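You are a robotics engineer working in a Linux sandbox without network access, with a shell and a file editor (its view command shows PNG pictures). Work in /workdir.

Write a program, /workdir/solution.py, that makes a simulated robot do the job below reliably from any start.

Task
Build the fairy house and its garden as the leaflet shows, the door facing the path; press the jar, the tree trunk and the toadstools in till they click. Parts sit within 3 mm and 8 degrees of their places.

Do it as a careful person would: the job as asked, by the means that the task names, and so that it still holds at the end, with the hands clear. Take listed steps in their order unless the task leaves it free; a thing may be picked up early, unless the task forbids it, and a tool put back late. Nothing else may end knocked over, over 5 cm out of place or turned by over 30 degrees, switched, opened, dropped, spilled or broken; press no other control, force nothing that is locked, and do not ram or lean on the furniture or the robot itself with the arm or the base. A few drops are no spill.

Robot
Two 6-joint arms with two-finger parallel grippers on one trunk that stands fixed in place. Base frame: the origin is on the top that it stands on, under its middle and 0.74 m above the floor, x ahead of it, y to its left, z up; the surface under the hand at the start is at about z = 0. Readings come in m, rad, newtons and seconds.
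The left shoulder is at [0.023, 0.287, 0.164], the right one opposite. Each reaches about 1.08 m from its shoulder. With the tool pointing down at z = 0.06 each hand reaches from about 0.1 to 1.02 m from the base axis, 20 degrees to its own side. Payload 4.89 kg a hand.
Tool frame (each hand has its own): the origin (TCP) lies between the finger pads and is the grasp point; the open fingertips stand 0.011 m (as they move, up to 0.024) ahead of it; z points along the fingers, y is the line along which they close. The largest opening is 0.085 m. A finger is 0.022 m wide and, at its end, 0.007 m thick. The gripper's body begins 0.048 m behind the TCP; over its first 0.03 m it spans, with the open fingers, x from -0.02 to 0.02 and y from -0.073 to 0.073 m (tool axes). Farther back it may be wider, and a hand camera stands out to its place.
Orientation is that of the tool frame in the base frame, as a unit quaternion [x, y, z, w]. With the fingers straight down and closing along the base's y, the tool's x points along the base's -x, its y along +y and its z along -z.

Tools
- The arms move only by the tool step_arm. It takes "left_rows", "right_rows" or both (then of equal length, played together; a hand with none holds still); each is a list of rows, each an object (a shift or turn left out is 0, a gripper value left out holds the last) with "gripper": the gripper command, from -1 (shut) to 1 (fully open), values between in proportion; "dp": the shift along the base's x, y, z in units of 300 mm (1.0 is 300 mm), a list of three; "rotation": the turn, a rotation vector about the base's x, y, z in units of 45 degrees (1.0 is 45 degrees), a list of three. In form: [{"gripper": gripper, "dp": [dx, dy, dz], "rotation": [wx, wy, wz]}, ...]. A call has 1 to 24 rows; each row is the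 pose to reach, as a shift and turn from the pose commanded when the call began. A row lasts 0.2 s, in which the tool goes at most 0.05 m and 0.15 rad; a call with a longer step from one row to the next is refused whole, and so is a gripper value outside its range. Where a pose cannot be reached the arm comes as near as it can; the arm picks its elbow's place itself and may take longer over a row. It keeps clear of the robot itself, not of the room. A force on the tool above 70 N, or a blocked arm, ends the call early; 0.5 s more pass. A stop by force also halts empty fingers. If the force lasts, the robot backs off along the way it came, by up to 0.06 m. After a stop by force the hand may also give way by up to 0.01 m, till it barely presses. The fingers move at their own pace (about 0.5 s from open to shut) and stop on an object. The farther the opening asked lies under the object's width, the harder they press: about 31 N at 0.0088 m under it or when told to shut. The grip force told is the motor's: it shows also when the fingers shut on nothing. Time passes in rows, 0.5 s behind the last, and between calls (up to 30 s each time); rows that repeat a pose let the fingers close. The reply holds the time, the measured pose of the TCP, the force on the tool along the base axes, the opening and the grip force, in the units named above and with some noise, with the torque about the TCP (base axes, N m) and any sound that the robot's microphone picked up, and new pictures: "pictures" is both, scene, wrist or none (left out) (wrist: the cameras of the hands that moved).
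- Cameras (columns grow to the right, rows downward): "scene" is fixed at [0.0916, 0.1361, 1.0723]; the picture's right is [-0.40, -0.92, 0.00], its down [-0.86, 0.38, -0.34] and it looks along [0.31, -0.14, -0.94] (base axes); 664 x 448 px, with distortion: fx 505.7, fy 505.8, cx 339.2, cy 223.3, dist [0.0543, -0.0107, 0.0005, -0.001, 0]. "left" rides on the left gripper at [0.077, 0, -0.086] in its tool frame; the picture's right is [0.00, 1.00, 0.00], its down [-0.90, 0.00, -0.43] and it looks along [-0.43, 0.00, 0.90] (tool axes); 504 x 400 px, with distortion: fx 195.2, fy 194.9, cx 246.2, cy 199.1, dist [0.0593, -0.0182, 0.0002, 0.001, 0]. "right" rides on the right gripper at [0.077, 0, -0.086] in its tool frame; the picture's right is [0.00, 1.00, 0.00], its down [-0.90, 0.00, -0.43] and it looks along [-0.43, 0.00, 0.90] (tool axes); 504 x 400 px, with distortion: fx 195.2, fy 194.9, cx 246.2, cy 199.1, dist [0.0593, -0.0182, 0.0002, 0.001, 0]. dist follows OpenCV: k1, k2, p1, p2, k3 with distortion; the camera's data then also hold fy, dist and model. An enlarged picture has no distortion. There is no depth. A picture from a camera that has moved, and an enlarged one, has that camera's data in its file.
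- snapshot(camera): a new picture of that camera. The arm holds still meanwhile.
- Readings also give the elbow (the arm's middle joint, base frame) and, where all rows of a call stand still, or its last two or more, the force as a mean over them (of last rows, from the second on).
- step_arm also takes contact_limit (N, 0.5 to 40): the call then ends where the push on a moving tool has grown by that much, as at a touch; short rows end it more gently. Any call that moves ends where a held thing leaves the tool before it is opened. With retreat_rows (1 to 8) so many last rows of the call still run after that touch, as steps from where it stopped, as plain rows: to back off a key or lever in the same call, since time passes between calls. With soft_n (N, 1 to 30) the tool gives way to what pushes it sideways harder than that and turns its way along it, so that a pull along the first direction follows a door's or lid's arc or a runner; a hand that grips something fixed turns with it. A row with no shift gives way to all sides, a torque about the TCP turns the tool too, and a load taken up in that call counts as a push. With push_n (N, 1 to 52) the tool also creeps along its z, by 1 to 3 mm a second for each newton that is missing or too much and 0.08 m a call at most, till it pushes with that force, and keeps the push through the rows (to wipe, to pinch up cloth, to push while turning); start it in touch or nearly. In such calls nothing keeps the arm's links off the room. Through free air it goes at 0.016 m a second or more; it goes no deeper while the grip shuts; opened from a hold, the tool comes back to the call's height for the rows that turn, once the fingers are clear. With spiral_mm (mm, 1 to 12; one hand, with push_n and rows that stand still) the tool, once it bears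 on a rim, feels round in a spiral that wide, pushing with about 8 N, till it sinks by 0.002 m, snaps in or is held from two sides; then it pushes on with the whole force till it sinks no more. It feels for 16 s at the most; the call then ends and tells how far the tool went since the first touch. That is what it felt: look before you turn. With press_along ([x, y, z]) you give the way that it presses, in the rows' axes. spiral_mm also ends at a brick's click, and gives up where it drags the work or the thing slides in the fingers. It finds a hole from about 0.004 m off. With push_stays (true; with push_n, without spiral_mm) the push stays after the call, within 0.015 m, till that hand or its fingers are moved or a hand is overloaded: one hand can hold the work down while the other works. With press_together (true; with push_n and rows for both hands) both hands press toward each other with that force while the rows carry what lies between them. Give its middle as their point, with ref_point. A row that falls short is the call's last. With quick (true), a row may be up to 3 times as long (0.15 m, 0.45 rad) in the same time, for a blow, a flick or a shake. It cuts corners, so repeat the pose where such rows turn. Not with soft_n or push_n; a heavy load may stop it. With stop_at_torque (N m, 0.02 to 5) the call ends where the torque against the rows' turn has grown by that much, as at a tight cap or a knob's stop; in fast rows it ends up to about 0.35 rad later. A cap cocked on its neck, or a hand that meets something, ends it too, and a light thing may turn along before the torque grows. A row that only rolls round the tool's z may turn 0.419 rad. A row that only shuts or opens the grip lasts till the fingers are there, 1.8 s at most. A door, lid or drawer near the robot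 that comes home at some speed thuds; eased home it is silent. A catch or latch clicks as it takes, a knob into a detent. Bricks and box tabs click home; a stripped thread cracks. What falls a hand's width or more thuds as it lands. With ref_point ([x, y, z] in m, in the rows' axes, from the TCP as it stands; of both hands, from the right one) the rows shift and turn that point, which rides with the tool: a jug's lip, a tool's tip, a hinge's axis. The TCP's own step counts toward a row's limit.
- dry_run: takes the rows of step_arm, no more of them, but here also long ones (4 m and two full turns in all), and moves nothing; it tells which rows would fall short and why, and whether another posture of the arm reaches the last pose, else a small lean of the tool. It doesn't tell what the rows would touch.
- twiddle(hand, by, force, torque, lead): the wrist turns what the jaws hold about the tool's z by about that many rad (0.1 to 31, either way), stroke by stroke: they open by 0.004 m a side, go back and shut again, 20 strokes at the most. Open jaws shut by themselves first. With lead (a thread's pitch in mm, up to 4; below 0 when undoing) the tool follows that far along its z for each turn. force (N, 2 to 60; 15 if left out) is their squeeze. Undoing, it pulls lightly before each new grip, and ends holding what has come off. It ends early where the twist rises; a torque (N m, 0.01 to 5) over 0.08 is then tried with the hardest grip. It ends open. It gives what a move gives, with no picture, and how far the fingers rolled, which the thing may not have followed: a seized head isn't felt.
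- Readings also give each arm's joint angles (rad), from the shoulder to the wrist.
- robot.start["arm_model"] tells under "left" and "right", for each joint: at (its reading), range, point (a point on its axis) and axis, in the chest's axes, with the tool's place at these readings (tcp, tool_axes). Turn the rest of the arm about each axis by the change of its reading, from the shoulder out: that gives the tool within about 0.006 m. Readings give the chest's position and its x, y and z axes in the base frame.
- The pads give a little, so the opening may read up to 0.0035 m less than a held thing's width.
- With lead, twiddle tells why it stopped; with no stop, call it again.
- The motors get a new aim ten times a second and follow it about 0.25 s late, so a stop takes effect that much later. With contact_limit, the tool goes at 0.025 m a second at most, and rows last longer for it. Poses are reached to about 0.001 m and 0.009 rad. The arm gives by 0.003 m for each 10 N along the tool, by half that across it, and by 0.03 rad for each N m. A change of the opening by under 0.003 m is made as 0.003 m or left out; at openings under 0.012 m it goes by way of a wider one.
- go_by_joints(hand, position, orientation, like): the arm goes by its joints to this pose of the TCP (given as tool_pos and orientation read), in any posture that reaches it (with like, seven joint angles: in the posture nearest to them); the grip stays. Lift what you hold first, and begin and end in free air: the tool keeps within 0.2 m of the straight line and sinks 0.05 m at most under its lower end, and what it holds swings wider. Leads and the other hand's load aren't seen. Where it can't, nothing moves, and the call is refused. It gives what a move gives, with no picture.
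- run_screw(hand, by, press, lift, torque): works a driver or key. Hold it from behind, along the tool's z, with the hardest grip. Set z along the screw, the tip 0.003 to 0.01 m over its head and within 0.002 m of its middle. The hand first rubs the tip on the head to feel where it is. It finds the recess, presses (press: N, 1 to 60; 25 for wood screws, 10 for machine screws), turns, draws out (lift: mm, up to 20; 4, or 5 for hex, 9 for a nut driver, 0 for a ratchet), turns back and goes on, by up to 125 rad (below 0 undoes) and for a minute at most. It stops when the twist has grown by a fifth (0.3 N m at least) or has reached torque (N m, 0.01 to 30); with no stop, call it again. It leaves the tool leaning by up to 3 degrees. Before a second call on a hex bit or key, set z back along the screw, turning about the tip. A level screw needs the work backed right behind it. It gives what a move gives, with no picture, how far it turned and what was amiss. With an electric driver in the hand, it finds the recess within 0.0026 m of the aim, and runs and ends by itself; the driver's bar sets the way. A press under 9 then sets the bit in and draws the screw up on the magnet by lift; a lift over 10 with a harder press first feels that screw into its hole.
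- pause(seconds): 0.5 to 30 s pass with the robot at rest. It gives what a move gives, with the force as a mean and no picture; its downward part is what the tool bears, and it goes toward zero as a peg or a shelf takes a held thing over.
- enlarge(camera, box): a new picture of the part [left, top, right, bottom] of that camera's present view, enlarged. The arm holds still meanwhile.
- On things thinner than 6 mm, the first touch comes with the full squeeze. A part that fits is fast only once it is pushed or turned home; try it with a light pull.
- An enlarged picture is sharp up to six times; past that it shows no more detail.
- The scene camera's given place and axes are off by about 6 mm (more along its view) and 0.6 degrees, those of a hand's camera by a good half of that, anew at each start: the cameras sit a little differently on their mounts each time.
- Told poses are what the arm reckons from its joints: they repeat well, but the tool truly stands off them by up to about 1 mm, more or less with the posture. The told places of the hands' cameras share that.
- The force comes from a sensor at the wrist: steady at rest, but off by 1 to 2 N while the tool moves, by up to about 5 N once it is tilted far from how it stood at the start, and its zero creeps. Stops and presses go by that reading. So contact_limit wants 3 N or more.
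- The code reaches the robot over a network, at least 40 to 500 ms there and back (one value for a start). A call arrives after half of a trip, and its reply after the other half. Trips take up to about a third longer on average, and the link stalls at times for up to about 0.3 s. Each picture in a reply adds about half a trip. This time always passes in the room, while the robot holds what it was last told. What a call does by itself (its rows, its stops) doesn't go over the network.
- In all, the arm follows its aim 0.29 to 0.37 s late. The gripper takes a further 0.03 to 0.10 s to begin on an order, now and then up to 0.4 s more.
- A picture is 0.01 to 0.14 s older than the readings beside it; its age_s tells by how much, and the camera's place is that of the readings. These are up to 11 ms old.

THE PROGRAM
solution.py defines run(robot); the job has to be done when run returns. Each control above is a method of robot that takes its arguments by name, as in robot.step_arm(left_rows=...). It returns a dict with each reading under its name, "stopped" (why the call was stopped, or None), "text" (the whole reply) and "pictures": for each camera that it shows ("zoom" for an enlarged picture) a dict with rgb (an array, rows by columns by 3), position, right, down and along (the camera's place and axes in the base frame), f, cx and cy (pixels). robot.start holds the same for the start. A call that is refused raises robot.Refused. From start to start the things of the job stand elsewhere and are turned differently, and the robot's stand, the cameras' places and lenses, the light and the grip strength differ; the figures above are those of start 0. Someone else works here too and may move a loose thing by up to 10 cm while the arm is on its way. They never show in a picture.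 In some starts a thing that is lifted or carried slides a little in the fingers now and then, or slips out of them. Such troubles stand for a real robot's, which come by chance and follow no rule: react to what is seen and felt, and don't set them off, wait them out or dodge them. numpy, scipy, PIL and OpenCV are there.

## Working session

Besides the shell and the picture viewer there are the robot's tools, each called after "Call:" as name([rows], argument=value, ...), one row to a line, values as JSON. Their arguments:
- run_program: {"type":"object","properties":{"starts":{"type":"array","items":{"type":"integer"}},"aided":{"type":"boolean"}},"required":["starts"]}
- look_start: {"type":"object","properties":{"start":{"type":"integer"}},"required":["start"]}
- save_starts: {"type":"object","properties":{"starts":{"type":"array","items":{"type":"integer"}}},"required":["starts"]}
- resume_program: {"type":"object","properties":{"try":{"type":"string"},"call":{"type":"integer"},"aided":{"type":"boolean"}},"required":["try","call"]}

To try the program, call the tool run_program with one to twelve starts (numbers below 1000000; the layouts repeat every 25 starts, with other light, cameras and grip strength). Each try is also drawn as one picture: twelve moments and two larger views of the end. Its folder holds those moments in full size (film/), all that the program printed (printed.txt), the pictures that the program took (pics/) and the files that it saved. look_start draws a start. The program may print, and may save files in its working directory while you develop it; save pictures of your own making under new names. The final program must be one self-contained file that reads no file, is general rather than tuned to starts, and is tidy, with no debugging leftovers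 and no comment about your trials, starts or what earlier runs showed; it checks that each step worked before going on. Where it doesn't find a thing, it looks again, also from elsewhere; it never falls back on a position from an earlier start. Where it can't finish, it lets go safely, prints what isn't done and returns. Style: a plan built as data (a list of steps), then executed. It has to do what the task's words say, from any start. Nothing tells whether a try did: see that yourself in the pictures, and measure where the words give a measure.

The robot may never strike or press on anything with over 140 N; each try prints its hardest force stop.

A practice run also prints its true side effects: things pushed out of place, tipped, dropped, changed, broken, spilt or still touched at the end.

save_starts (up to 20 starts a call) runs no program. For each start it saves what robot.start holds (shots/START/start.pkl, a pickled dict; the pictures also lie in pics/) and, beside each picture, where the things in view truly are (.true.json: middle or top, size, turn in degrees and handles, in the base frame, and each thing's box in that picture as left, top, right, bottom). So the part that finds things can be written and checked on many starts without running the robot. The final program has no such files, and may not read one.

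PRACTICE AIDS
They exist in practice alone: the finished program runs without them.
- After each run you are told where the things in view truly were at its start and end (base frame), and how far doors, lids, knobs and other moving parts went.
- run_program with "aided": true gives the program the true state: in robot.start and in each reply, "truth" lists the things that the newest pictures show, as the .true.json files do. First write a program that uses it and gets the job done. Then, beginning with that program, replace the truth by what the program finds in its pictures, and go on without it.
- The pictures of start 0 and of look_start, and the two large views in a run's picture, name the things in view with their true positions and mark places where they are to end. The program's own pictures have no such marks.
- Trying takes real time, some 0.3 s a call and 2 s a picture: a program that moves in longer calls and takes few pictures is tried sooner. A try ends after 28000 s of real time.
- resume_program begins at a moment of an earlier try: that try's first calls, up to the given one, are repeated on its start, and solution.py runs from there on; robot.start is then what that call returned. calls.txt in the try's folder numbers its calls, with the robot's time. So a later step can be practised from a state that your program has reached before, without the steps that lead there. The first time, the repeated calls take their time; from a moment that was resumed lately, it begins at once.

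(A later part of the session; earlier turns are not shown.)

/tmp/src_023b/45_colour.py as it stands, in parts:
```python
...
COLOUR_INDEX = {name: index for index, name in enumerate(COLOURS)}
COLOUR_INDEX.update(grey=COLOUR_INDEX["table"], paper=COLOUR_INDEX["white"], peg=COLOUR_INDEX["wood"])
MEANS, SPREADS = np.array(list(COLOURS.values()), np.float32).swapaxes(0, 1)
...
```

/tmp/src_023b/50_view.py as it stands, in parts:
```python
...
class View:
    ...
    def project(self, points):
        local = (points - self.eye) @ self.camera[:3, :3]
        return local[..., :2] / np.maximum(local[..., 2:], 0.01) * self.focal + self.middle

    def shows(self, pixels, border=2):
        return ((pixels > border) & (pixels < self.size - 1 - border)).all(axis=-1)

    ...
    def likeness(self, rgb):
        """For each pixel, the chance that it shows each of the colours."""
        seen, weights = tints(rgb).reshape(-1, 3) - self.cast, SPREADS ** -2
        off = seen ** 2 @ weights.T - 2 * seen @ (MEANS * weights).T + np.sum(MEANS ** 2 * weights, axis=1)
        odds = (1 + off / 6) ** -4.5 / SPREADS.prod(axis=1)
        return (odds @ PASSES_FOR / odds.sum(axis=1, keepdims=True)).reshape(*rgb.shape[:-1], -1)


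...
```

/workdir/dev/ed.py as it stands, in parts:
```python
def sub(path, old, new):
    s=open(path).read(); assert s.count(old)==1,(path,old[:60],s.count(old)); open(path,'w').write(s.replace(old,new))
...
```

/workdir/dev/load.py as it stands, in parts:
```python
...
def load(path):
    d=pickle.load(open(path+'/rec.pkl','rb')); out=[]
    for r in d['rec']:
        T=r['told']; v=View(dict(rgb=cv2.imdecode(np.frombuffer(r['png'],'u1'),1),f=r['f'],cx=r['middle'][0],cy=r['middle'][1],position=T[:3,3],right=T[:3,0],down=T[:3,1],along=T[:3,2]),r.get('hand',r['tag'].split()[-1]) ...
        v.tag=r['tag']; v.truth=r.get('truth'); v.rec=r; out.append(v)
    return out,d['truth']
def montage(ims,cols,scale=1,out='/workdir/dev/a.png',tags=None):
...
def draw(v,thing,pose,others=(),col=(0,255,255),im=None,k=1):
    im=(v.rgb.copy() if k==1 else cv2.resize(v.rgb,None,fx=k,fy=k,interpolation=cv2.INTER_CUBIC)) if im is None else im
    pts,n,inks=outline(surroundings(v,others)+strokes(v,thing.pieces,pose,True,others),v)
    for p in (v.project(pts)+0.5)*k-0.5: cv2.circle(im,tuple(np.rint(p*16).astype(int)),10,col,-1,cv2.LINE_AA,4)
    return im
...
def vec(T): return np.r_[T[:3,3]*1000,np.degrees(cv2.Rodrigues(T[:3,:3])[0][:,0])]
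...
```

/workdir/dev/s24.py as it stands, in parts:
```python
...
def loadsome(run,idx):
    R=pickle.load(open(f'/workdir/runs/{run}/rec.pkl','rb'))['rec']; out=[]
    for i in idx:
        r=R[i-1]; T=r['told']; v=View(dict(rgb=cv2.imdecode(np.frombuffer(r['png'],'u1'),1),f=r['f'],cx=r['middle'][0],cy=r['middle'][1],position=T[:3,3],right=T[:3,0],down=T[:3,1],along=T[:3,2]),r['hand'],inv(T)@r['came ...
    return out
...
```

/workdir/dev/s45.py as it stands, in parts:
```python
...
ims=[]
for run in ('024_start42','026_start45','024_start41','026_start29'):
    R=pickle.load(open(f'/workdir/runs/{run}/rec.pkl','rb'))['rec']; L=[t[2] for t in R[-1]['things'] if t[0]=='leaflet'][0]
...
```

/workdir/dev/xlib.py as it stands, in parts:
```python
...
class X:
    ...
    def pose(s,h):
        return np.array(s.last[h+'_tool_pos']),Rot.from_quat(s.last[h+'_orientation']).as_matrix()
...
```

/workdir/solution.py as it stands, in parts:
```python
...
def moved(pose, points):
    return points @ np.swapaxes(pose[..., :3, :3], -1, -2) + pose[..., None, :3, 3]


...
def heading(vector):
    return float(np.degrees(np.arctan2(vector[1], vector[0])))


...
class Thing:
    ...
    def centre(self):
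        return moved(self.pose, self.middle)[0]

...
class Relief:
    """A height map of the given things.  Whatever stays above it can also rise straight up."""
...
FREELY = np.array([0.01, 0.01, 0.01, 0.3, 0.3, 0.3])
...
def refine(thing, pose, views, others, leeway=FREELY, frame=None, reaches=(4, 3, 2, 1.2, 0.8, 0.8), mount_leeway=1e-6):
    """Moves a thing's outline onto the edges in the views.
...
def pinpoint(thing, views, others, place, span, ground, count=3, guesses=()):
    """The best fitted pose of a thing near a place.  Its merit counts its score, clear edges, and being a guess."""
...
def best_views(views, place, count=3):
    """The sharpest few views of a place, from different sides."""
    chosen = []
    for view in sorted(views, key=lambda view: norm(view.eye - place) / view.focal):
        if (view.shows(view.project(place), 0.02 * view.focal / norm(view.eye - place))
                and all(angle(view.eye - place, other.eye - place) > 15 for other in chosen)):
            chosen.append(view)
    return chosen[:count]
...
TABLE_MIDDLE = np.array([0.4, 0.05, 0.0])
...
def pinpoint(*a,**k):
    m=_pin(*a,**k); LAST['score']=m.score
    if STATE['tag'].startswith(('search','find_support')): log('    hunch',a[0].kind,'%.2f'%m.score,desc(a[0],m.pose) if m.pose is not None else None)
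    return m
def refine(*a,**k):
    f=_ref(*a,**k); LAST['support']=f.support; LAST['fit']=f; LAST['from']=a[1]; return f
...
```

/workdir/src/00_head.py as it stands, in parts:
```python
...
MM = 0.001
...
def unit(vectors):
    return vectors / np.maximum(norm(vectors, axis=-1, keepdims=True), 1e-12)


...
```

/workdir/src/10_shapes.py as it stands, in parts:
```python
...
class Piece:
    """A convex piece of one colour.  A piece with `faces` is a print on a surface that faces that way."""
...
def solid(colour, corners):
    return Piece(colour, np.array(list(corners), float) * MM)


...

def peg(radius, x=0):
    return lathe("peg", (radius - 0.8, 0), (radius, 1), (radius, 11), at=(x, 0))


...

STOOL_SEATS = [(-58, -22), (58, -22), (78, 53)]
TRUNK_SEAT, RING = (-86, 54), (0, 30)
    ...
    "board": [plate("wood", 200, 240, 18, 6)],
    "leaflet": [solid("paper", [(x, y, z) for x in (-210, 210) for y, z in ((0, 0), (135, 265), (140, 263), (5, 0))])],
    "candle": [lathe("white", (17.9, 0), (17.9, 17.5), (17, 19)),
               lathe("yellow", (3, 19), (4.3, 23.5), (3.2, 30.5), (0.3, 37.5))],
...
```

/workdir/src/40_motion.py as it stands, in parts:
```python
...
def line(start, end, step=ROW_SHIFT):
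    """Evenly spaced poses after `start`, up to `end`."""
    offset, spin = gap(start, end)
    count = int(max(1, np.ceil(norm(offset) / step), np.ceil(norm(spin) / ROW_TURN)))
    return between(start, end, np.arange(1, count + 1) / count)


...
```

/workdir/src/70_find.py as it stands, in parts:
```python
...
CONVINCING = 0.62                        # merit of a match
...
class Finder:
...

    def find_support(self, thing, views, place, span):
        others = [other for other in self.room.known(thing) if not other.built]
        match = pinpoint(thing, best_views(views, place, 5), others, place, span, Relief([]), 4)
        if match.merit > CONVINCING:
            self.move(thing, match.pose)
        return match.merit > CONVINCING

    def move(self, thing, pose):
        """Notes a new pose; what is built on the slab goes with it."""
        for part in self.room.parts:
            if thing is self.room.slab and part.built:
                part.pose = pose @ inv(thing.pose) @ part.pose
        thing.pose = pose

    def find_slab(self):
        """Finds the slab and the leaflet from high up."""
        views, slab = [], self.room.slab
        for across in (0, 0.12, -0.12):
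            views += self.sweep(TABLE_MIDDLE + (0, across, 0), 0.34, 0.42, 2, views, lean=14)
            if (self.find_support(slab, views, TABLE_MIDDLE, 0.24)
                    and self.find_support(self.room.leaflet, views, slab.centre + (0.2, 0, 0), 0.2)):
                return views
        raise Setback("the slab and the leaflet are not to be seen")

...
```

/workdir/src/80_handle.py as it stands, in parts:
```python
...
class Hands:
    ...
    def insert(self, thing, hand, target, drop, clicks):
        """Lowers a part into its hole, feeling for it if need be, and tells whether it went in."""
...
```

```bash
cd /workdir/dev; cat > s46.py <<'E'
# leaflet test on find_slab pictures
from s24 import *
import solution as S, time
runs=sorted(glob.glob('/workdir/runs/02[346]_start*'))
sel=sys.argv[1:] 
ims=[]
for p in runs:
    run=p.split('/')[-1]
    if sel and not any(run.endswith(s) for s in sel): continue
    D=pickle.load(open(p+'/rec.pkl','rb')); R=D['rec']
    V=loadsome(run,[1,2])
    fin=[t[2] for t in R[-1]['things'] if t[0]=='leaflet'][0]
    slab=Thing('slab','slab'); m=pinpoint(slab,V,[],TABLE_MIDDLE,0.24,Relief([]),4); slab.pose=m.pose
    leaf=Thing('leaflet','leaflet'); t=time.time()
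    place=slab.centre+(0.2,0,0)
    k=pinpoint(leaf,best_views(V,place,5),[slab],place,0.2,Relief([]),4)
    tr=[t for t in (D['truth'] or []) if 'leaflet' in t['name']]
    c=moved(k.pose,leaf.middle)[0] if k.pose is not None else None
    print(run,'slab %.2f'%m.merit,slab.centre[:2].round(3),'leaf score %.2f merit %.2f'%(k.score,k.merit),None if c is None else (c[:2].round(3),round(heading(k.pose[:3,0]))),'final',None if fin is None else moved(fin,leaf.middle)[0][:2].round(3),[(t['centre'],t['yaw']) for t in tr],flush=True)
    if sel and c is not None: ims+= [draw(v,leaf,k.pose,[slab],(255,0,0)) for v in V]
if ims: montage(ims,2)
E
OPENBLAS_NUM_THREADS=1 python3 s46.py 026_start37 026_start40 026_start29
```

```text
026_start29 slab 1.44 [0.355 0.037] leaf score 0.27 merit 0.78 (array([0.579, 0.041]), -89) final [0.582 0.042] []
026_start37 slab 1.39 [0.398 0.056] leaf score 0.29 merit 0.58 (array([ 0.614, -0.047]), -91) final [ 0.614 -0.043] []
026_start40 slab 1.17 [ 0.302 -0.005] leaf score 0.19 merit 0.48 (array([0.502, 0.046]), -81) final None []
```

View /workdir/dev/a.png

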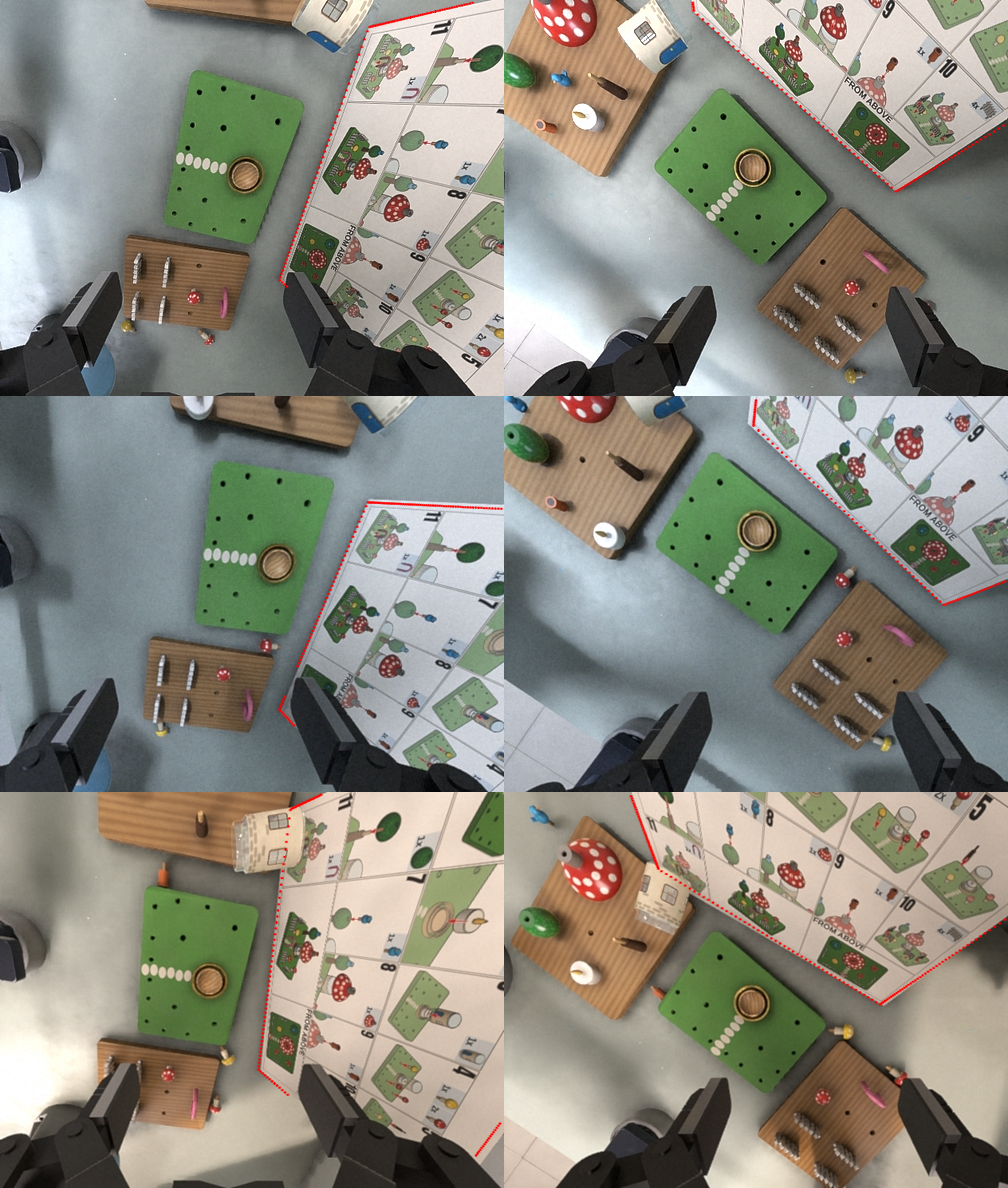

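```bash
cd /workdir/dev; cat > s47.py <<'E'
from s24 import *
ims=[];L2=[]
for run in ('024_start42','026_start45','024_start41','026_start29'):
    R=pickle.load(open(f'/workdir/runs/{run}/rec.pkl','rb'))['rec']; L=[t[2] for t in R[-1]['things'] if t[0]=='leaflet'][0]
    u,v=np.meshgrid(np.linspace(-210,210,504),np.linspace(1,.0,356)); P=moved(L,np.stack([u,135*v,265*v],-1).reshape(-1,3)*MM); S_=[];K=[]
    for w in loadsome(run,range(1,21)):
        px=w.project(P); ok=w.shows(px)
        if w.rec['tag'].startswith('find_slab') or ok.mean()<.05: continue
        im=cv2.remap(w.smooth,px.reshape(356,504,2).astype('f4'),None,cv2.INTER_CUBIC).clip(0,255); k=w.likeness(im)[...,[COLOUR_INDEX[c] for c in('white','lawn','leaf')]]*255
        im[~ok.reshape(356,504)]=np.nan; k[~ok.reshape(356,504)]=np.nan; S_.append(im);K.append(k)
    for s in (S_,K):
      im=np.nan_to_num(np.nanmedian(s,0)).clip(0,255).astype('u1')
      for x in range(12,504,60): cv2.line(im,(x,0),(x,8),(255,255,0)); cv2.putText(im,'%.0f'%(x/1.2-210),(x,20),0,.4,(255,255,0))
      for y in np.arange(.1,1,.1): yy=int(356*(1-y)); cv2.line(im,(0,yy),(8,yy),(255,255,0)); cv2.putText(im,'%.1f'%y,(10,yy+4),0,.4,(255,255,0))
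      ims.append(im)
montage(ims[:6],2)
E
OPENBLAS_NUM_THREADS=1 python3 -W ignore s47.py
```

```text
(no output)
```

View /workdir/dev/a.png

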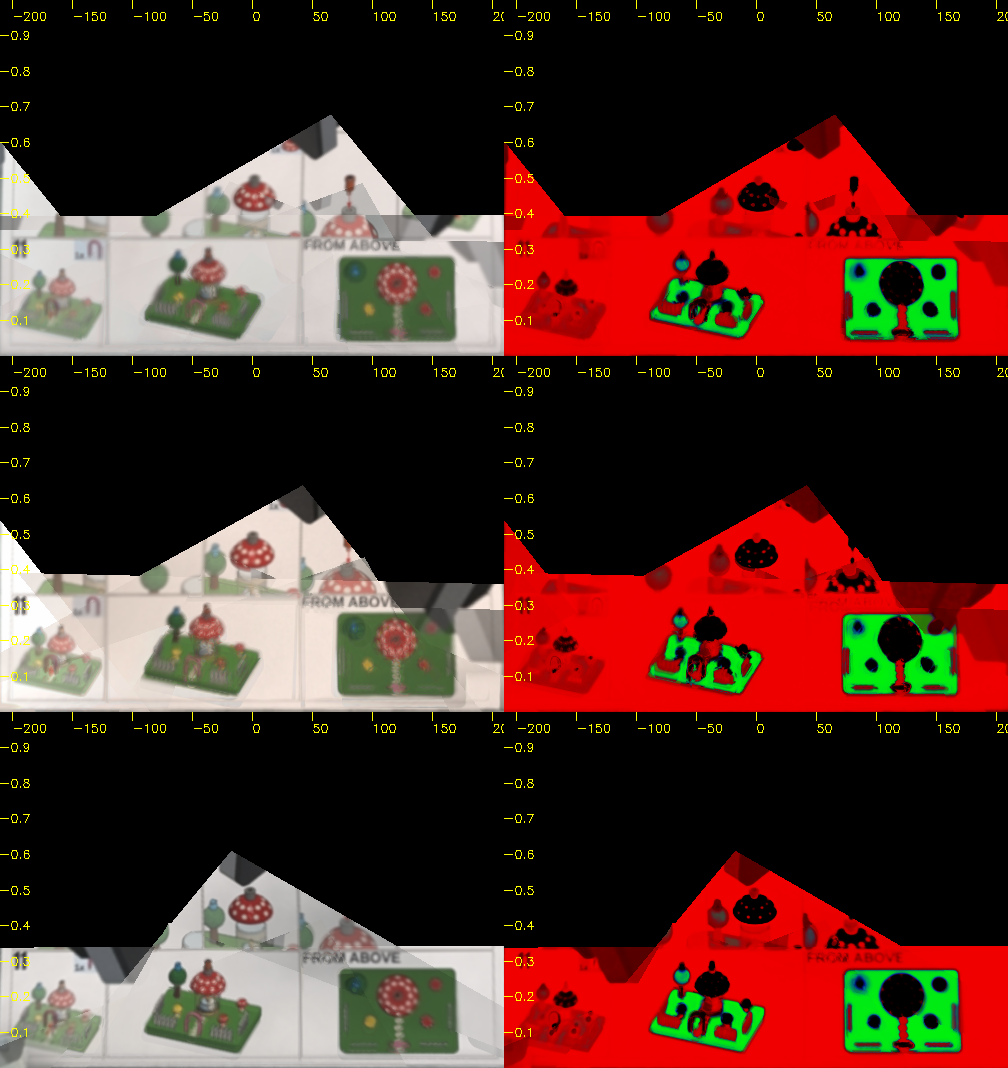

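```bash
cd /workdir; python3 - <<'E'
import sys; sys.path.insert(0,'dev')
from ed import *
sub('src/10_shapes.py','''def peg(radius, x=0):''','''def drawing(*corners):
    """A green picture on the leaflet; its corners are given along the lower edge and up the sheet."""
    sheet = np.array([(1, 0, 0), unit(np.r_[0, LEAFLET_TOP])])
    return Piece("drawing", np.array(corners) @ sheet * MM, np.cross(*sheet))


def peg(radius, x=0):''')
sub('src/10_shapes.py','''STOOL_SEATS =''','''LEAFLET_TOP = (135, 265)
STOOL_SEATS =''')
sub('src/10_shapes.py','''    "leaflet": [solid("paper", [(x, y, z) for x in (-210, 210) for y, z in ((0, 0), (135, 265), (140, 263), (5, 0))])],
''','''    "leaflet": [solid("paper", [(x, *side) for x in (-210, 210) for side in ((0, 0), LEAFLET_TOP, (140, 263), (5, 0))]),
                drawing((72, 13), (170, 13), (170, 82), (72, 82)),
                drawing((-89, 30), (-88, 39), (-68, 66), (7, 52), (7, 45), (-13, 13))],
''')
sub('src/45_colour.py','''COLOUR_INDEX.update(grey=COLOUR_INDEX["table"], paper=COLOUR_INDEX["white"], peg=COLOUR_INDEX["wood"])''','''COLOUR_INDEX.update({name: COLOUR_INDEX[like] for name, like in
                     {"grey": "table", "paper": "white", "peg": "wood", "drawing": "lawn"}.items()})''')
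E
./build.sh dev/rec.py; cd dev; OPENBLAS_NUM_THREADS=1 python3 s46.py 026_start37 026_start40 026_start29;  cp a.png b.png; OPENBLAS_NUM_THREADS=1 python3 s46.py | cut -c1-140
```

```text
2098 solution.py
026_start29 slab 1.44 [0.355 0.037] leaf score 0.44 merit 0.93 (array([0.579, 0.041]), -89) final [0.582 0.042] []
026_start37 slab 1.39 [0.398 0.056] leaf score 0.43 merit 0.79 (array([ 0.613, -0.043]), -90) final [ 0.614 -0.043] []
026_start40 slab 1.17 [ 0.302 -0.005] leaf score 0.34 merit 0.67 (array([0.501, 0.045]), -80) final None []
023_start27 slab 1.23 [0.347 0.002] leaf score 0.44 merit 0.85 (array([0.578, 0.041]), -93) final [0.577 0.038] []
023_start3 slab 1.24 [0.389 0.094] leaf score 0.58 merit 0.91 (array([0.622, 0.068]), -90) final [0.633 0.067] []
023_start38 slab 1.43 [0.447 0.097] leaf score 0.57 merit 1.11 (array([0.631, 0.148]), -91) final [0.632 0.149] []
023_start46 slab 1.25 [0.402 0.053] leaf score 0.45 merit 0.80 (array([0.583, 0.012]), -90) final [0.583 0.018] []
023_start52 slab 1.39 [ 0.345 -0.001] leaf score 0.44 merit 0.89 (array([0.574, 0.039]), -94) final [0.578 0.039] []
023_start7 slab 1.25 [0.414 0.139] leaf score 0.63 merit 1.16 (array([0.61 , 0.148]), -89) final [0.612 0.145] []
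024_start26 slab 1.44 [0.297 0.14 ] leaf score 0.75 merit 1.19 (array([0.533, 0.171]), -92) final [0.534 0.167] []
024_start28 slab 1.32 [0.396 0.1  ] leaf score 0.61 merit 1.14 (array([0.63 , 0.068]), -90) final [0.632 0.068] []
024_start31 slab 1.31 [0.394 0.174] leaf score 0.61 merit 1.12 (array([0.608, 0.146]), -85) final [0.606 0.147] []
024_start32 slab 1.05 [0.414 0.134] leaf score 0.54 merit 0.97 (array([0.606, 0.145]), -89) final [0.612 0.145] []
024_start35 slab 1.21 [ 0.343 -0.054] leaf score 0.42 merit 0.73 (array([ 0.555, -0.065]), -87) final [ 0.558 -0.064] []
024_start41 slab 1.33 [0.277 0.006] leaf score 0.42 merit 0.88 (array([0.526, 0.002]), -90) final [0.526 0.001] []
024_start42 slab 1.39 [0.363 0.056] leaf score 0.58 merit 1.06 (array([0.585, 0.092]), -89) final [0.583 0.09 ] []
024_start43 slab 1.14 [ 0.331 -0.039] leaf score 0.43 merit 0.83 (array([ 0.564, -0.062]), -92) final [ 0.564 -0.064] []
024_start47 slab 1.48 [0.445 0.108] leaf score 0.62 merit 1.08 (array([0.625, 0.102]), -90) final [0.625 0.1  ] []
024_start48 slab 1.43 [0.397 0.024] leaf score 0.50 merit 1.07 (array([ 0.634, -0.053]), -92) final [ 0.636 -0.048] []
024_start49 slab 1.47 [ 0.345 -0.05 ] leaf score 0.44 merit 0.86 (array([ 0.576, -0.048]), -87) final [ 0.574 -0.05 ] []
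024_start77 slab 1.31 [ 0.34  -0.001] leaf score 0.42 merit 0.86 (array([0.571, 0.036]), -94) final [0.578 0.038] [([0.602, 0.036, 0.133], -
026_start29 slab 1.44 [0.355 0.037] leaf score 0.44 merit 0.93 (array([0.579, 0.041]), -89) final [0.582 0.042] []
026_start30 slab 1.40 [0.426 0.093] leaf score 0.52 merit 1.05 (array([0.615, 0.184]), -91) final [0.617 0.187] []
026_start33 slab 1.22 [0.392 0.144] leaf score 0.49 merit 1.04 (array([0.623, 0.058]), -89) final [0.628 0.056] []
026_start34 slab 1.47 [ 0.364 -0.058] leaf score 0.42 merit 0.88 (array([ 0.582, -0.048]), -90) final [ 0.584 -0.048] []
026_start36 slab 1.34 [0.39  0.035] leaf score 0.88 merit 1.21 (array([0.625, 0.145]), -93) final [0.628 0.147] []
026_start37 slab 1.39 [0.398 0.056] leaf score 0.43 merit 0.79 (array([ 0.613, -0.043]), -90) final [ 0.614 -0.043] []
026_start39 slab 1.42 [0.331 0.06 ] leaf score 0.44 merit 0.86 (array([0.513, 0.027]), -90) final [0.515 0.028] []
026_start40 slab 1.17 [ 0.302 -0.005] leaf score 0.34 merit 0.67 (array([0.501, 0.045]), -80) final None []
026_start45 slab 1.50 [0.344 0.049] leaf score 0.52 merit 1.07 (array([0.579, 0.079]), -87) final [0.581 0.079] []
026_start50 slab 1.41 [0.427 0.012] leaf score 0.53 merit 0.93 (array([ 0.622, -0.074]), -85) final [ 0.624 -0.07 ] []
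026_start63 slab 1.45 [0.45  0.101] leaf score 0.63 merit 1.13 (array([0.636, 0.149]), -91) final [0.633 0.15 ] []
026_start71 slab 1.47 [0.401 0.058] leaf score 0.46 merit 0.92 (array([0.585, 0.017]), -89) final [0.584 0.017] []
```

View /workdir/dev/b.png

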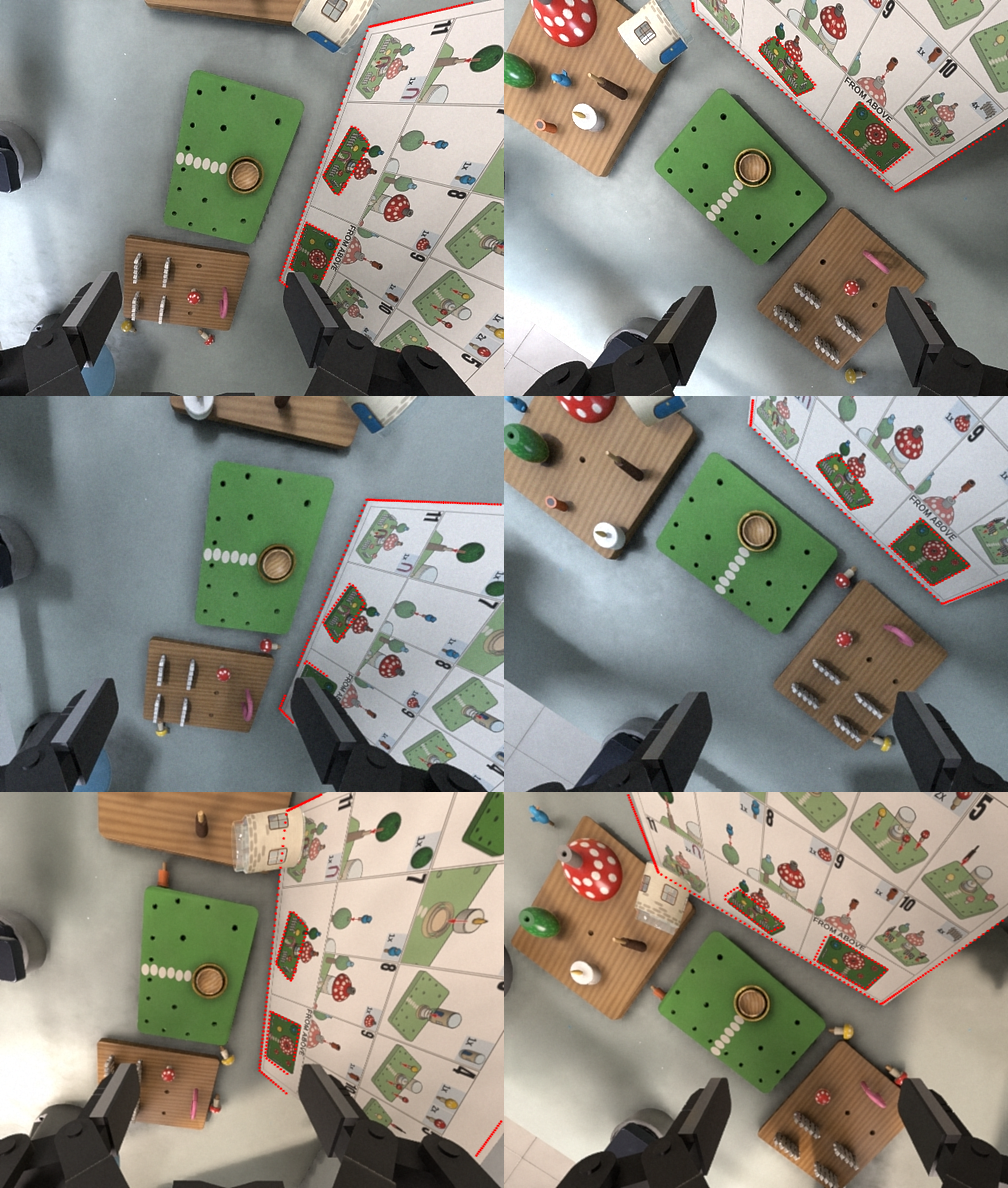

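```bash
cd /workdir/dev; cat > s48.py <<'E'
from s24 import *
import solution as S
run='026_start40'
D=pickle.load(open(f'/workdir/runs/{run}/rec.pkl','rb')); R=D['rec']
print([ (t['name'],t['centre'],t.get('yaw'),t.get('tilt'),t.get('size')) for t in D['truth'] if any(k in t['name'] for k in('leaflet','jar','slab','board','tray'))])
V=loadsome(run,range(1,7))
for v in V: print([ (t['name'],t['centre'],t.get('yaw'),t.get('tilt')) for t in v.truth if any(k in t['name'] for k in('leaflet','jar'))])
slab=Thing('slab','slab'); m=pinpoint(slab,V,[],TABLE_MIDDLE,0.24,Relief([]),4); slab.pose=m.pose
leaf=Thing('leaflet','leaflet'); place=slab.centre+(0.2,0,0)
k=pinpoint(leaf,best_views(V,place,5),[slab],place,0.2,Relief([]),4); print(k.score,k.merit,vec(k.pose).round(1))
f=refine(leaf,k.pose,V,[slab],FREELY,reaches=(10,8,6,4,3,2,1)); print(f.support,vec(f.pose).round(1),f.pose.round(3))
montage([draw(v,leaf,f.pose,[slab],(0,0,255),im=draw(v,leaf,k.pose,[slab],(255,0,0))) for v in V],2)
E
OPENBLAS_NUM_THREADS=1 python3 s48.py; ls /workdir/shots | tr '\n' ' '
```

```text
[('garden slab', [0.295, 0.0, 0.016], -90.0, 0, [0.24, 0.17, 0.032]), ('cottage jar', [0.367, 0.184, 0.047], 106.0, 90, [0.058, 0.058, 0.078])]
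[('cottage jar', [0.362, 0.189, 0.047], 104.0, 91)]
[('cottage jar', [0.362, 0.189, 0.047], 104.0, 91)]
[('cottage jar', [0.362, 0.189, 0.047], 104.0, 91)]
[('cottage jar', [0.362, 0.189, 0.047], 104.0, 91)]
[('cottage jar', [0.362, 0.189, 0.047], 104.0, 91)]
[('cottage jar', [0.362, 0.189, 0.047], 104.0, 91)]
0.38389330404150096 0.6662401224773337 [431.3  35.4   0.   -0.    0.  -80. ]
0.5719451124952183 [429.7  34.7   6.4  -0.6   0.6 -79.5] [[ 0.183  0.983  0.013  0.43 ]
 [-0.983  0.183  0.001  0.035]
 [-0.002 -0.013  1.     0.006]
 [ 0.     0.     0.     1.   ]]
0 1 10 11 12 13 14 15 16 17 18 19 2 20 21 22 23 24 3 4 5 6 7 8 9 
```

View /workdir/dev/a.png

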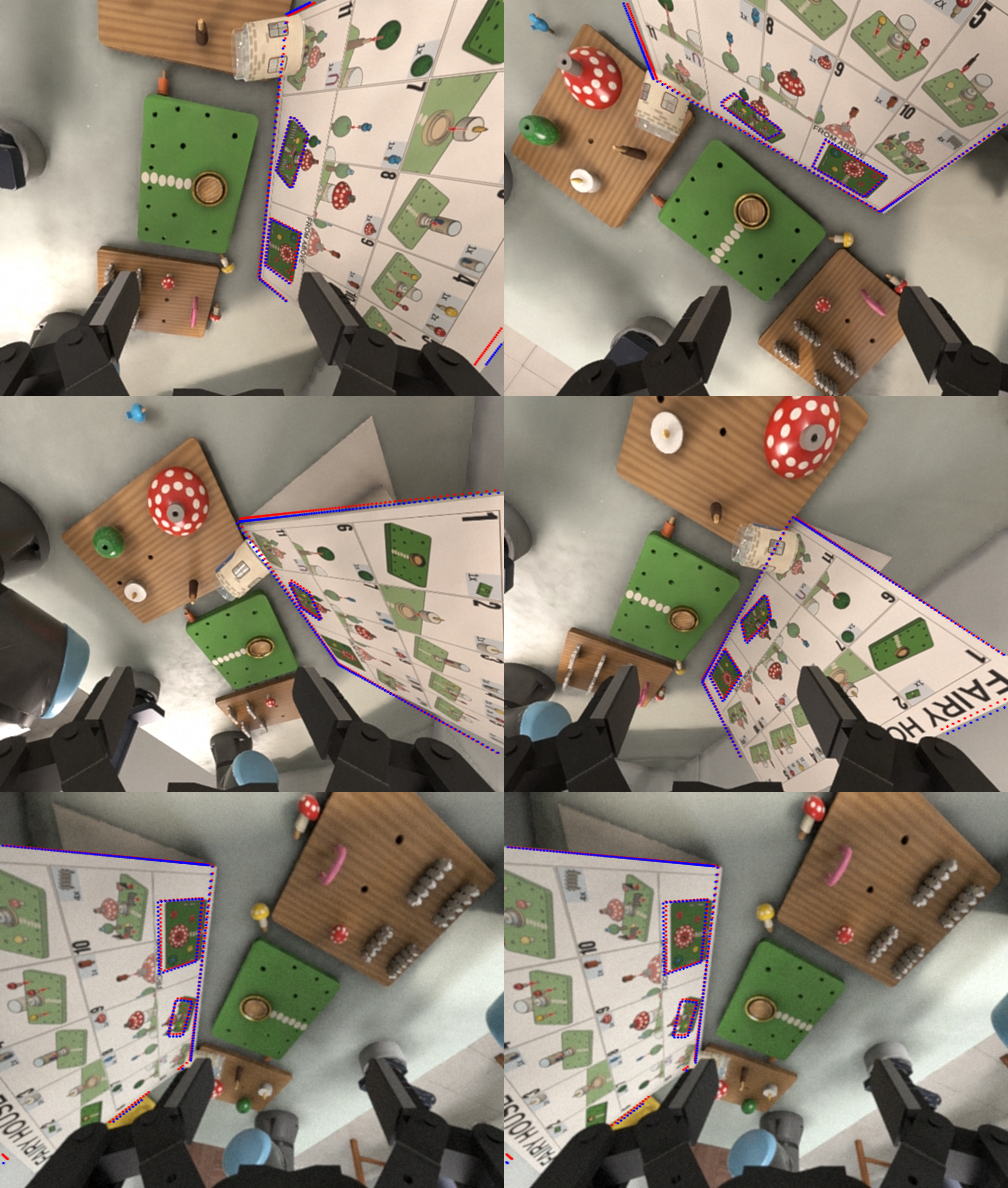

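```bash
cd /workdir; python3 - <<'E'
import sys; sys.path.insert(0,'dev')
from ed import *
sub('src/70_find.py','''    def find_support(self, thing, views, place, span):''','''    def find_support(self, thing, views, place, span, least=CONVINCING):''')
sub('src/70_find.py','''        if match.merit > CONVINCING:
            self.move(thing, match.pose)
        return match.merit > CONVINCING''','''        if match.merit > least:
            self.move(thing, match.pose)
        return match.merit > least''')
sub('src/70_find.py','''        """Finds the slab and the leaflet from high up."""
        views, slab = [], self.room.slab
        for across in (0, 0.12, -0.12):''','''        """Finds the slab and the leaflet from high up; the more pictures there are, the paler the leaflet may be."""
        views, slab = [], self.room.slab
        for across, least in ((0, CONVINCING), (0.12, 0.55), (-0.12, 0.45)):''')
sub('src/70_find.py','''slab.centre + (0.2, 0, 0), 0.2)):''','''slab.centre + (0.2, 0, 0), 0.2, least)):''')
E
./build.sh dev/rec.py; grep -v hunch runs/026_start36/log.txt | grep -v mapped | cut -c1-220 | head -60; cat src/80_handle.py
```

```text
2098 solution.py
  32.2 calibrate left 4 sup 0.93 [0.1, 0.8, -3.7, 0.6, 0.2, -0.2] [392.5, 39.3, 16.0] tilt 0 dir 101 yaw 179 | err [0.5, -0.7, -0.0] true tilt 0 yaw 179.0
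  61.2 calibrate right 4 sup 0.93 [2.2, -0.7, -0.3, -0.1, 0.5, 0.1] [392.3, 39.8, 16.0] tilt 0 dir 67 yaw 179 | err [0.3, -0.2, 0.0] true tilt 0 yaw 179.0
 119.1 examine candle pic 20 0.83 [323.8, 329.8, 37.2] tilt 0 dir 61 yaw -5 True | err [0.8, -0.2, 0.2] true tilt 0 yaw -32.0
 119.1 PLAN candle #47 left cost 0.2 w 36 open 50/50 lean 0/0 to [391.8, 9.8, 47.3] tilt 0 dir 67 yaw -46 SEAT
 127.3 track candle pic 21 sup 1.00 moved [-0.3, 0.1, -0.0] | err [0.5, -0.0, 0.2] true tilt 0 yaw -32.0
 132.1   lower short -0.5
 133.9   holding 36.1 27 N
 141.1 in_hand candle pic 22 sup 0.81 foot moved [1.2, -0.1, -1.5] rot 1 belief | err [-0.1, -0.6, 0.6]  seen | err [1.4, -0.8, -0.9] true tilt 0 yaw -72.0
 141.1 track slab pic 23 sup 0.81 moved [0.0, 0.0, 0.0] | err [0.3, -0.2, 0.0] true tilt 0 yaw 179.0
 145.8    #62 {'contact_limit': 4.5} [391.9, 10.1, 57.9] [-0.2, -1.1, 0.8] 0.0361  in row 10 (left hand): touch; the commanded pose now lies on the row's line, as far along as []
 145.8   lower short 0.8
 154.3 examine candle pic 25 0.73 [392.2, 9.9, 47.1] tilt 0 dir 67 yaw -50 True | err [0.2, -0.1, 0.1] true tilt 0 yaw -72.0
 154.3 BUILT candle [0.3, 0.1, -0.2] 0.0 cpu 67
 165.2 examine jar pic 28 0.53 [454.4, 292.4, 46.8] tilt 91 dir -103 yaw -13 False | err [0.4, -0.6, -0.2] true tilt 91 yaw 171.0
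 165.2 PLAN jar #75 left cost 2.6 w 58 open 72/72 lean 46/45 to [180.0, 24.8, 39.0] tilt 0 dir 0 yaw -30 
 174.1 track jar pic 29 sup 0.80 moved [0.1, 0.4, 0.0] | err [0.5, -0.1, -0.2] true tilt 91 yaw 171.0
 179.8   lower short 0.1
 181.7   holding 56.8 27 N
 193.4    #87 {'contact_limit': 4.5} [184.1, 31.7, 71.5] [0.9, -2.2, -0.5] 0.0568  in row 10 (left hand): touch; the commanded pose now lies on the row's line, as far along as []
 193.4   lower short 1.6
 203.3 examine jar pic 31 0.62 [179.4, 23.9, 39.4] tilt 0 dir 114 yaw 72 True | err [0.4, -0.1, 0.4] true tilt 0 yaw 72.0
 203.3 PLAN jar #94 left cost 0.3 w 58 open 72/72 lean 0/0 to [391.8, 9.8, 61.0] tilt 0 dir 67 yaw 179 SEAT
 208.6 track jar pic 32 sup 0.66 moved [-0.4, 0.3, 0.0] | err [0.1, 0.2, 0.4] true tilt 0 yaw 72.0
 213.5   lower short 0.0
 215.4   holding 57.7 27 N
 223.5 in_hand jar pic 33 sup 0.61 foot moved [-0.4, -0.5, 1.7] rot 0 belief | err [0.3, 0.5, 0.4]  seen | err [-0.3, 0.3, 2.1] true tilt 0 yaw 179.0
 223.5 track slab pic 34 sup 0.77 moved [0.0, 0.0, 0.0] | err [0.3, -0.2, 0.0] true tilt 0 yaw 179.0
 228.9    #108 {'contact_limit': 4.5} [391.7, 9.3, 98.9] [-0.1, -0.3, 1.7] 0.0577  in row 15 (left hand): touch; the commanded pose now lies on the row's line, as far along as []
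 228.9   lower short 3.5
 234.1   press 40 5.5: 98.9 98.8/0,0,6 98.7/-1,1,12 98.6/-1,0,18 97.3/-2,2,20 SNAP 97.3/0,-0,2 drift [0.2, 0.3]
 243.0 examine jar pic 36 0.64 [391.3, 9.0, 61.8] tilt 0 dir 60 yaw 178 True | err [-0.7, -1.0, 0.8] true tilt 0 yaw 179.0
 243.0 BUILT jar [-0.5, -0.8, 0.8] 1.4 cpu 76
 254.0 examine yellow toadstool pic 38 0.81 [401.5, -281.4, 10.2] tilt 71 dir -177 yaw -88 True | err [-0.5, 0.6, 0.2] true tilt 73 yaw -39.0
 254.0 PLAN yellow toadstool #125 right cost 1.9 w 42 open 52/56 lean 0/0 to [555.0, -275.2, 10.2] tilt 71 dir -177 yaw -88 
 271.8 track yellow toadstool pic 39 sup 0.91 moved [0.6, -0.3, 0.0] | err [0.1, 0.3, 0.2] true tilt 73 yaw -39.0
 276.9   lower short -0.4
 278.2   holding 42.3 18 N
 288.2   lower short 0.6
 298.2 examine yellow toadstool pic 41 0.80 [556.4, -274.5, 10.2] tilt 72 dir -176 yaw -86 True | err [-0.6, 0.5, 0.2] true tilt 73 yaw -38.0
 298.2 PLAN yellow toadstool #145 right cost 1.8 w 26 open 40/40 lean 34/37 to [450.7, 60.8, 32.2] tilt 0 dir 67 yaw -136 SEAT
 305.6 track yellow toadstool pic 42 sup 0.92 moved [-1.9, -0.1, 0.0] | err [-2.5, 0.4, 0.2] true tilt 73 yaw -38.0
 310.8   lower short -0.5
 312.0   holding 25.2 28 N
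 318.2 in_hand yellow toadstool pic 43 sup 0.99 foot moved [0.5, -0.7, 0.1] rot 0 belief | err [-0.0, -0.1, 2.0]  seen | err [0.5, -0.7, 2.0] true tilt 1 yaw -62.0
 318.2 track slab pic 44 sup 0.88 moved [0.0, 0.0, 0.0] | err [0.3, -0.2, 0.0] true tilt 0 yaw 179.0
 325.5    #159 {'contact_limit': 4.5} [457.5, 53.7, 64.9] [-1.8, 0.5, -0.2] 0.0252  in row 8 (right hand): touch; the commanded pose now lies on the row's line, as far along as []
 325.5   lower short 9.7
 329.6   press 9 8.7: 64.9 65.1/1,2,2 63.4/0,-2,7 62.8/-2,-1,9 63.6/3,0,-0 drift [-0.4, 0.0]
 347.1    #164 {'push_n': 9.0, 'spiral_mm': 4} [459.5, 57.1, 58.0] [-12.3, -12.3, 11.7] 0.0252  ['the right tool went since the first touch: [0.0021, 0.0036, -0.0051]']
 353.2   press 40 4.8: 58.0 57.9/-8,-10,14 57.6/-6,-4,20 57.4/-4,-4,24 55.3/-2,-2,25 52.8/-1,-0,25 52.8/-9,-10,9 drift [0.7, 0.6]
 364.3 examine yellow toadstool pic 46 0.84 [453.4, 60.6, 39.1] tilt 15 dir 121 yaw -129 True | err [1.4, -1.4, 1.1] true tilt 5 yaw -58.0
 373.4 check_slab sup 0.85 [392.0, 39.9, 16.0] tilt 0 dir 90 yaw 179 | err [-0.0, -0.1, -0.0] true tilt 0 yaw 179.0
 373.4 PLAN yellow toadstool #183 right cost 0.3 w 26 open 40/40 lean 15/0 to [450.4, 60.8, 32.1] tilt 0 dir 90 yaw -166 SEAT
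 381.7 track yellow toadstool pic 50 sup 0.55 moved [0.3, -0.4, 0.0] | err [1.7, -1.8, 1.1] true tilt 5 yaw -58.0
 386.7   lower short -0.8
 387.9   holding 26.0 27 N
 392.0 in_hand yellow toadstool pic 51 sup 0.71 foot moved [0.7, 3.8, 2.2] rot 8 belief | err [-0.0, -3.7, 0.6]  seen | err [0.3, -2.7, 2.6] true tilt 14 yaw -95.0
 392.0 track slab pic 52 sup 0.79 moved [0.0, 0.0, 0.0] | err [-0.0, -0.1, -0.0] true tilt 0 yaw 179.0
 396.3    #195 {'contact_limit': 4.5} [451.3, 63.0, 71.2] [-0.1, -0.1, 0.8] 0.026  in row 9 (right hand): touch; the commanded pose now lies on the row's line, as far along as []
 396.3   lower short 13.7
# ---------------------------------------------------------------- picking up, putting down and pressing

LIGHT_PUSH, FIRM_PUSH, CLICK_PUSH = 9, 17, 40       # newtons
HOLDING = 6                                         # the least grip force on a part, in newtons
DOWN, ON_THE_RIM = 0.003, 0.007                     # heights above its seat up to which a part is down, or in its hole
ASTRAY = 0.005                                      # a part that sinks farther from its hole is only tipping over
EMPTY = 0.003                                       # fingers that shut farther hold nothing
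STEEP_ENOUGH = 55                                   # degrees from the vertical, up to which a view shows the slab well


class Hands:
    """Handles one part at a time.  A grip is the tool's pose in the frame of the part."""

    def __init__(self, finder):
        self.finder, self.arms, self.room = finder, finder.arms, finder.room
        self.grip = None

    def approach(self, hand, tool, opening):
        """Sets the fingers and brings the hand to hover over a pose."""
        self.arms.take(hand)
        self.arms.grip(hand, opening)
        self.arms.go(hand, self.room.hover(hand, tool, opening))

    def line_up(self, hand, tool):
        self.arms.straight(hand, raised(tool, self.arms.tool(hand)[2, 3]))

    def rise(self, hand):
        tool = self.arms.tool(hand)
        self.arms.straight(hand, self.room.hover(hand, tool, self.arms.opening(hand), self.arms.load), 0.012)

    def hold(self, thing, grip):
        self.room.held, self.grip, thing.pose, thing.built = thing, grip, None, False
        self.arms.load = moved(inv(grip), thing.points[::max(1, len(thing.points) // 250)])

    def let_go(self, hand, opening):
        thing, pose = self.room.held, self.arms.tool(hand) @ inv(self.grip)
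        self.arms.grip(hand, opening)
        thing.pose, self.room.held, self.arms.load = pose, None, None
        self.rise(hand)

    def still_holds(self, hand):
        """Feels whether the part is still between the fingers, and notes it as lost if it is not."""
        self.arms.grip(hand, 0)
        if self.arms.opening(hand) < EMPTY:
            self.room.held.trail += (self.arms.tool(hand)[:3, 3],)
            self.room.held, self.arms.load = None, None
        return self.room.held is not None

    def get_clear(self):
        """After a setback: puts down what the hand may still hold, right where it is, and lifts the hand."""
        hand = self.arms.active
        if self.room.held and self.still_holds(hand):
            tool = self.arms.tool(hand)
            self.arms.lower(hand, shift(z=-moved(tool, self.arms.load)[:, 2].min()) @ tool)
            self.let_go(hand, self.arms.opening(hand) + 0.008)
        elif hand:
            self.rise(hand)

    def pick_up(self, thing, move, firmly=True):
        hand, narrowest, widest = move.hand, max(move.family.width - 0.005, 0), move.family.width + 0.0025
        self.approach(hand, thing.pose @ move.grip, move.pick_opening)
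        self.finder.track(thing, hand, thing.centre, thing.radius + 0.015)
        self.line_up(hand, thing.pose @ move.grip)
        if self.arms.lower(hand, thing.pose @ move.grip) > 0.002:
            raise Setback(f"the fingers met something on their way to the {thing.name}")
        self.arms.grip(hand, 0 if firmly else narrowest)
        width = self.arms.opening(hand)
        if not narrowest < width < widest or self.arms.reading[hand + "_gripper_force"] < HOLDING:
            self.arms.grip(hand, move.pick_opening)
            raise Setback(f"the fingers closed to {width / MM:.0f} mm on the {thing.name}, which is not as planned")
        thing.trail = (thing.centre,)
        self.hold(thing, inv(thing.pose) @ self.arms.tool(hand))

    def transfer(self, thing, move, step=None):
        """Carries out a move.  `step` is the step of the plan, if the move ends in the part's seat."""
        hand, start = move.hand, thing.pose
        self.pick_up(thing, move, firmly=step is not None or thing.kind == "jar")
        try:
            self.rise(hand)
            self.seat(thing, move, step) if step else self.set_down(thing, move, move.end)
        except Setback:
            if self.still_holds(hand):
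                self.set_down(thing, move, start)
                self.let_go(hand, move.pick_opening)
            raise
        self.let_go(hand, move.put_opening)

    def adjust(self, thing, move):
        """Carries out a small move without taking the part out of its hole."""
        change = move.end @ inv(thing.pose)
        self.pick_up(thing, move)
        here = self.arms.tool(move.hand)
        target = change @ here
        target[2, 3] = here[2, 3]
        self.arms.run(move.hand, line(here, target, MM), contact_limit=2 * TOUCH)
        self.let_go(move.hand, move.put_opening)

    def shove(self, thing, hand, start, end):
        """Pushes a part along with the shut fingertips."""
        self.approach(hand, start, 0)
        if self.arms.lower(hand, start) > 0.002:
            raise Setback(f"the fingers met something on their way to the {thing.name}")
        self.arms.run(hand, line(start, end, 0.004), contact_limit=TOUCH)
        reached = self.arms.tool(hand)
        thing.pose = shift(*unit(gap(start, end)[0]) * max(0, norm(gap(start, reached)[0]) - 0.009)) @ thing.pose
        self.arms.straight(hand, line(reached, start, 0.004)[0])
        self.rise(hand)

    def bring(self, thing, move, end):
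        """Hovers with a part over a pose."""
        self.arms.go(move.hand, self.room.hover(move.hand, end @ self.grip, move.put_opening, self.arms.load))
        if self.arms.opening(move.hand) < EMPTY:
            raise Setback(f"the {thing.name} has slipped out of the fingers")

    def set_down(self, thing, move, end):
        self.bring(thing, move, end)
        self.line_up(move.hand, end @ self.grip)
        self.arms.lower(move.hand, shift(z=-0.001) @ end @ self.grip)

    def seat(self, thing, move, step):
        """Takes the part in the hand to its seat and puts it in.  A small slide is at first only partly believed."""
        hand, slab, host = move.hand, self.room.slab, self.room.things[step.host]
        end, by_the_head = move.end.copy(), thing.kind == "bird" and move.family.width <= HEAD_AND_BEAK
        drop = (inv(slab.pose) @ end)[2, 3] - step.height * MM
        for small in (0 if by_the_head else max(0.0045, 0.15 * thing.radius), 0):
            self.bring(thing, move, end)
            seen = self.finder.in_hand(thing, hand, self.grip, by_the_head)
            if norm(gap(inv(seen), inv(self.grip))[0]) > small:
                self.hold(thing, seen)
                self.bring(thing, move, end)
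            else:
                self.hold(thing, inv(between(inv(self.grip), inv(seen), [1 / 3])[0]))
            held = [replace(thing, pose=self.arms.tool(hand) @ inv(self.grip))]
            if host is not slab or angle((self.arms.tool(hand) @ CAMERA)[:3, 3] - end[:3, 3], UP) < STEEP_ENOUGH:
                self.finder.track(host, hand, end[:3, 3], 0.09 if host is slab else host.radius + 0.015, held)
            end[:2, 3] = end[:2, 3] if host is slab else host.top[:2]
            target = end @ self.grip
            if not self.room.finger_room(hand, shift(z=0.006) @ target[None], move.family.width, spare=0)[0]:
                raise Setback(f"the {thing.name} has slid too far for its seat")
            self.line_up(hand, target)
            if self.insert(thing, hand, target, drop, step.clicks and drop < MM):
                return
            self.rise(hand)
        raise Setback(f"the {thing.name} does not go into its seat")

    def insert(self, thing, hand, target, drop, clicks):
        """Lowers a part into its hole, feeling for it if need be, and tells whether it went in."""
        arms, clicks_before = self.arms, self.arms.clicks

        def short():
            return arms.above(hand, target) if arms.clicks == clicks_before else 0.0

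        arms.lower(hand, shift(z=-0.001 - drop) @ target)
        if short() > DOWN:
            arms.press(hand, LIGHT_PUSH, short())
        if short() > ON_THE_RIM:
            arms.feel_for_hole(hand)
            if norm(gap(arms.tool(hand), target)[0][:2]) > ASTRAY:
                return False
        if short() > (ON_THE_RIM if clicks else DOWN):
            arms.press(hand, FIRM_PUSH, short())
        if clicks and arms.clicks == clicks_before and short() < ON_THE_RIM:
            arms.press(hand, CLICK_PUSH, short() + 0.003)
        thing.clicked = clicks and arms.clicks > clicks_before
        return short() < ON_THE_RIM

    def press_home(self, thing):
        """Presses on top of a part with the shut fingertips."""
        tools = np.array([shift(*thing.top) @ tool_facing(yaw, pitch) @ shift(z=-fingertip(0))
                          for pitch in (0, -15, 15) for yaw in sorted(range(-180, 180, 15), key=abs)])
        for hand in sorted(PARKED, key=lambda hand: hand != self.arms.active):
            for tool in tools[self.room.finger_room(hand, shift(z=-0.008) @ tools, 0, thing) > 0][:1]:
                self.approach(hand, tool, 0)
                if self.arms.lower(hand, shift(z=-0.002) @ tool) > ON_THE_RIM:
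                    raise Setback(f"the fingers met something on their way to the {thing.name}")
                self.arms.press(hand, CLICK_PUSH, 0.012)
                thing.clicked = True
                return self.rise(hand)
        raise Setback(f"the fingers cannot press on the {thing.name}")
```

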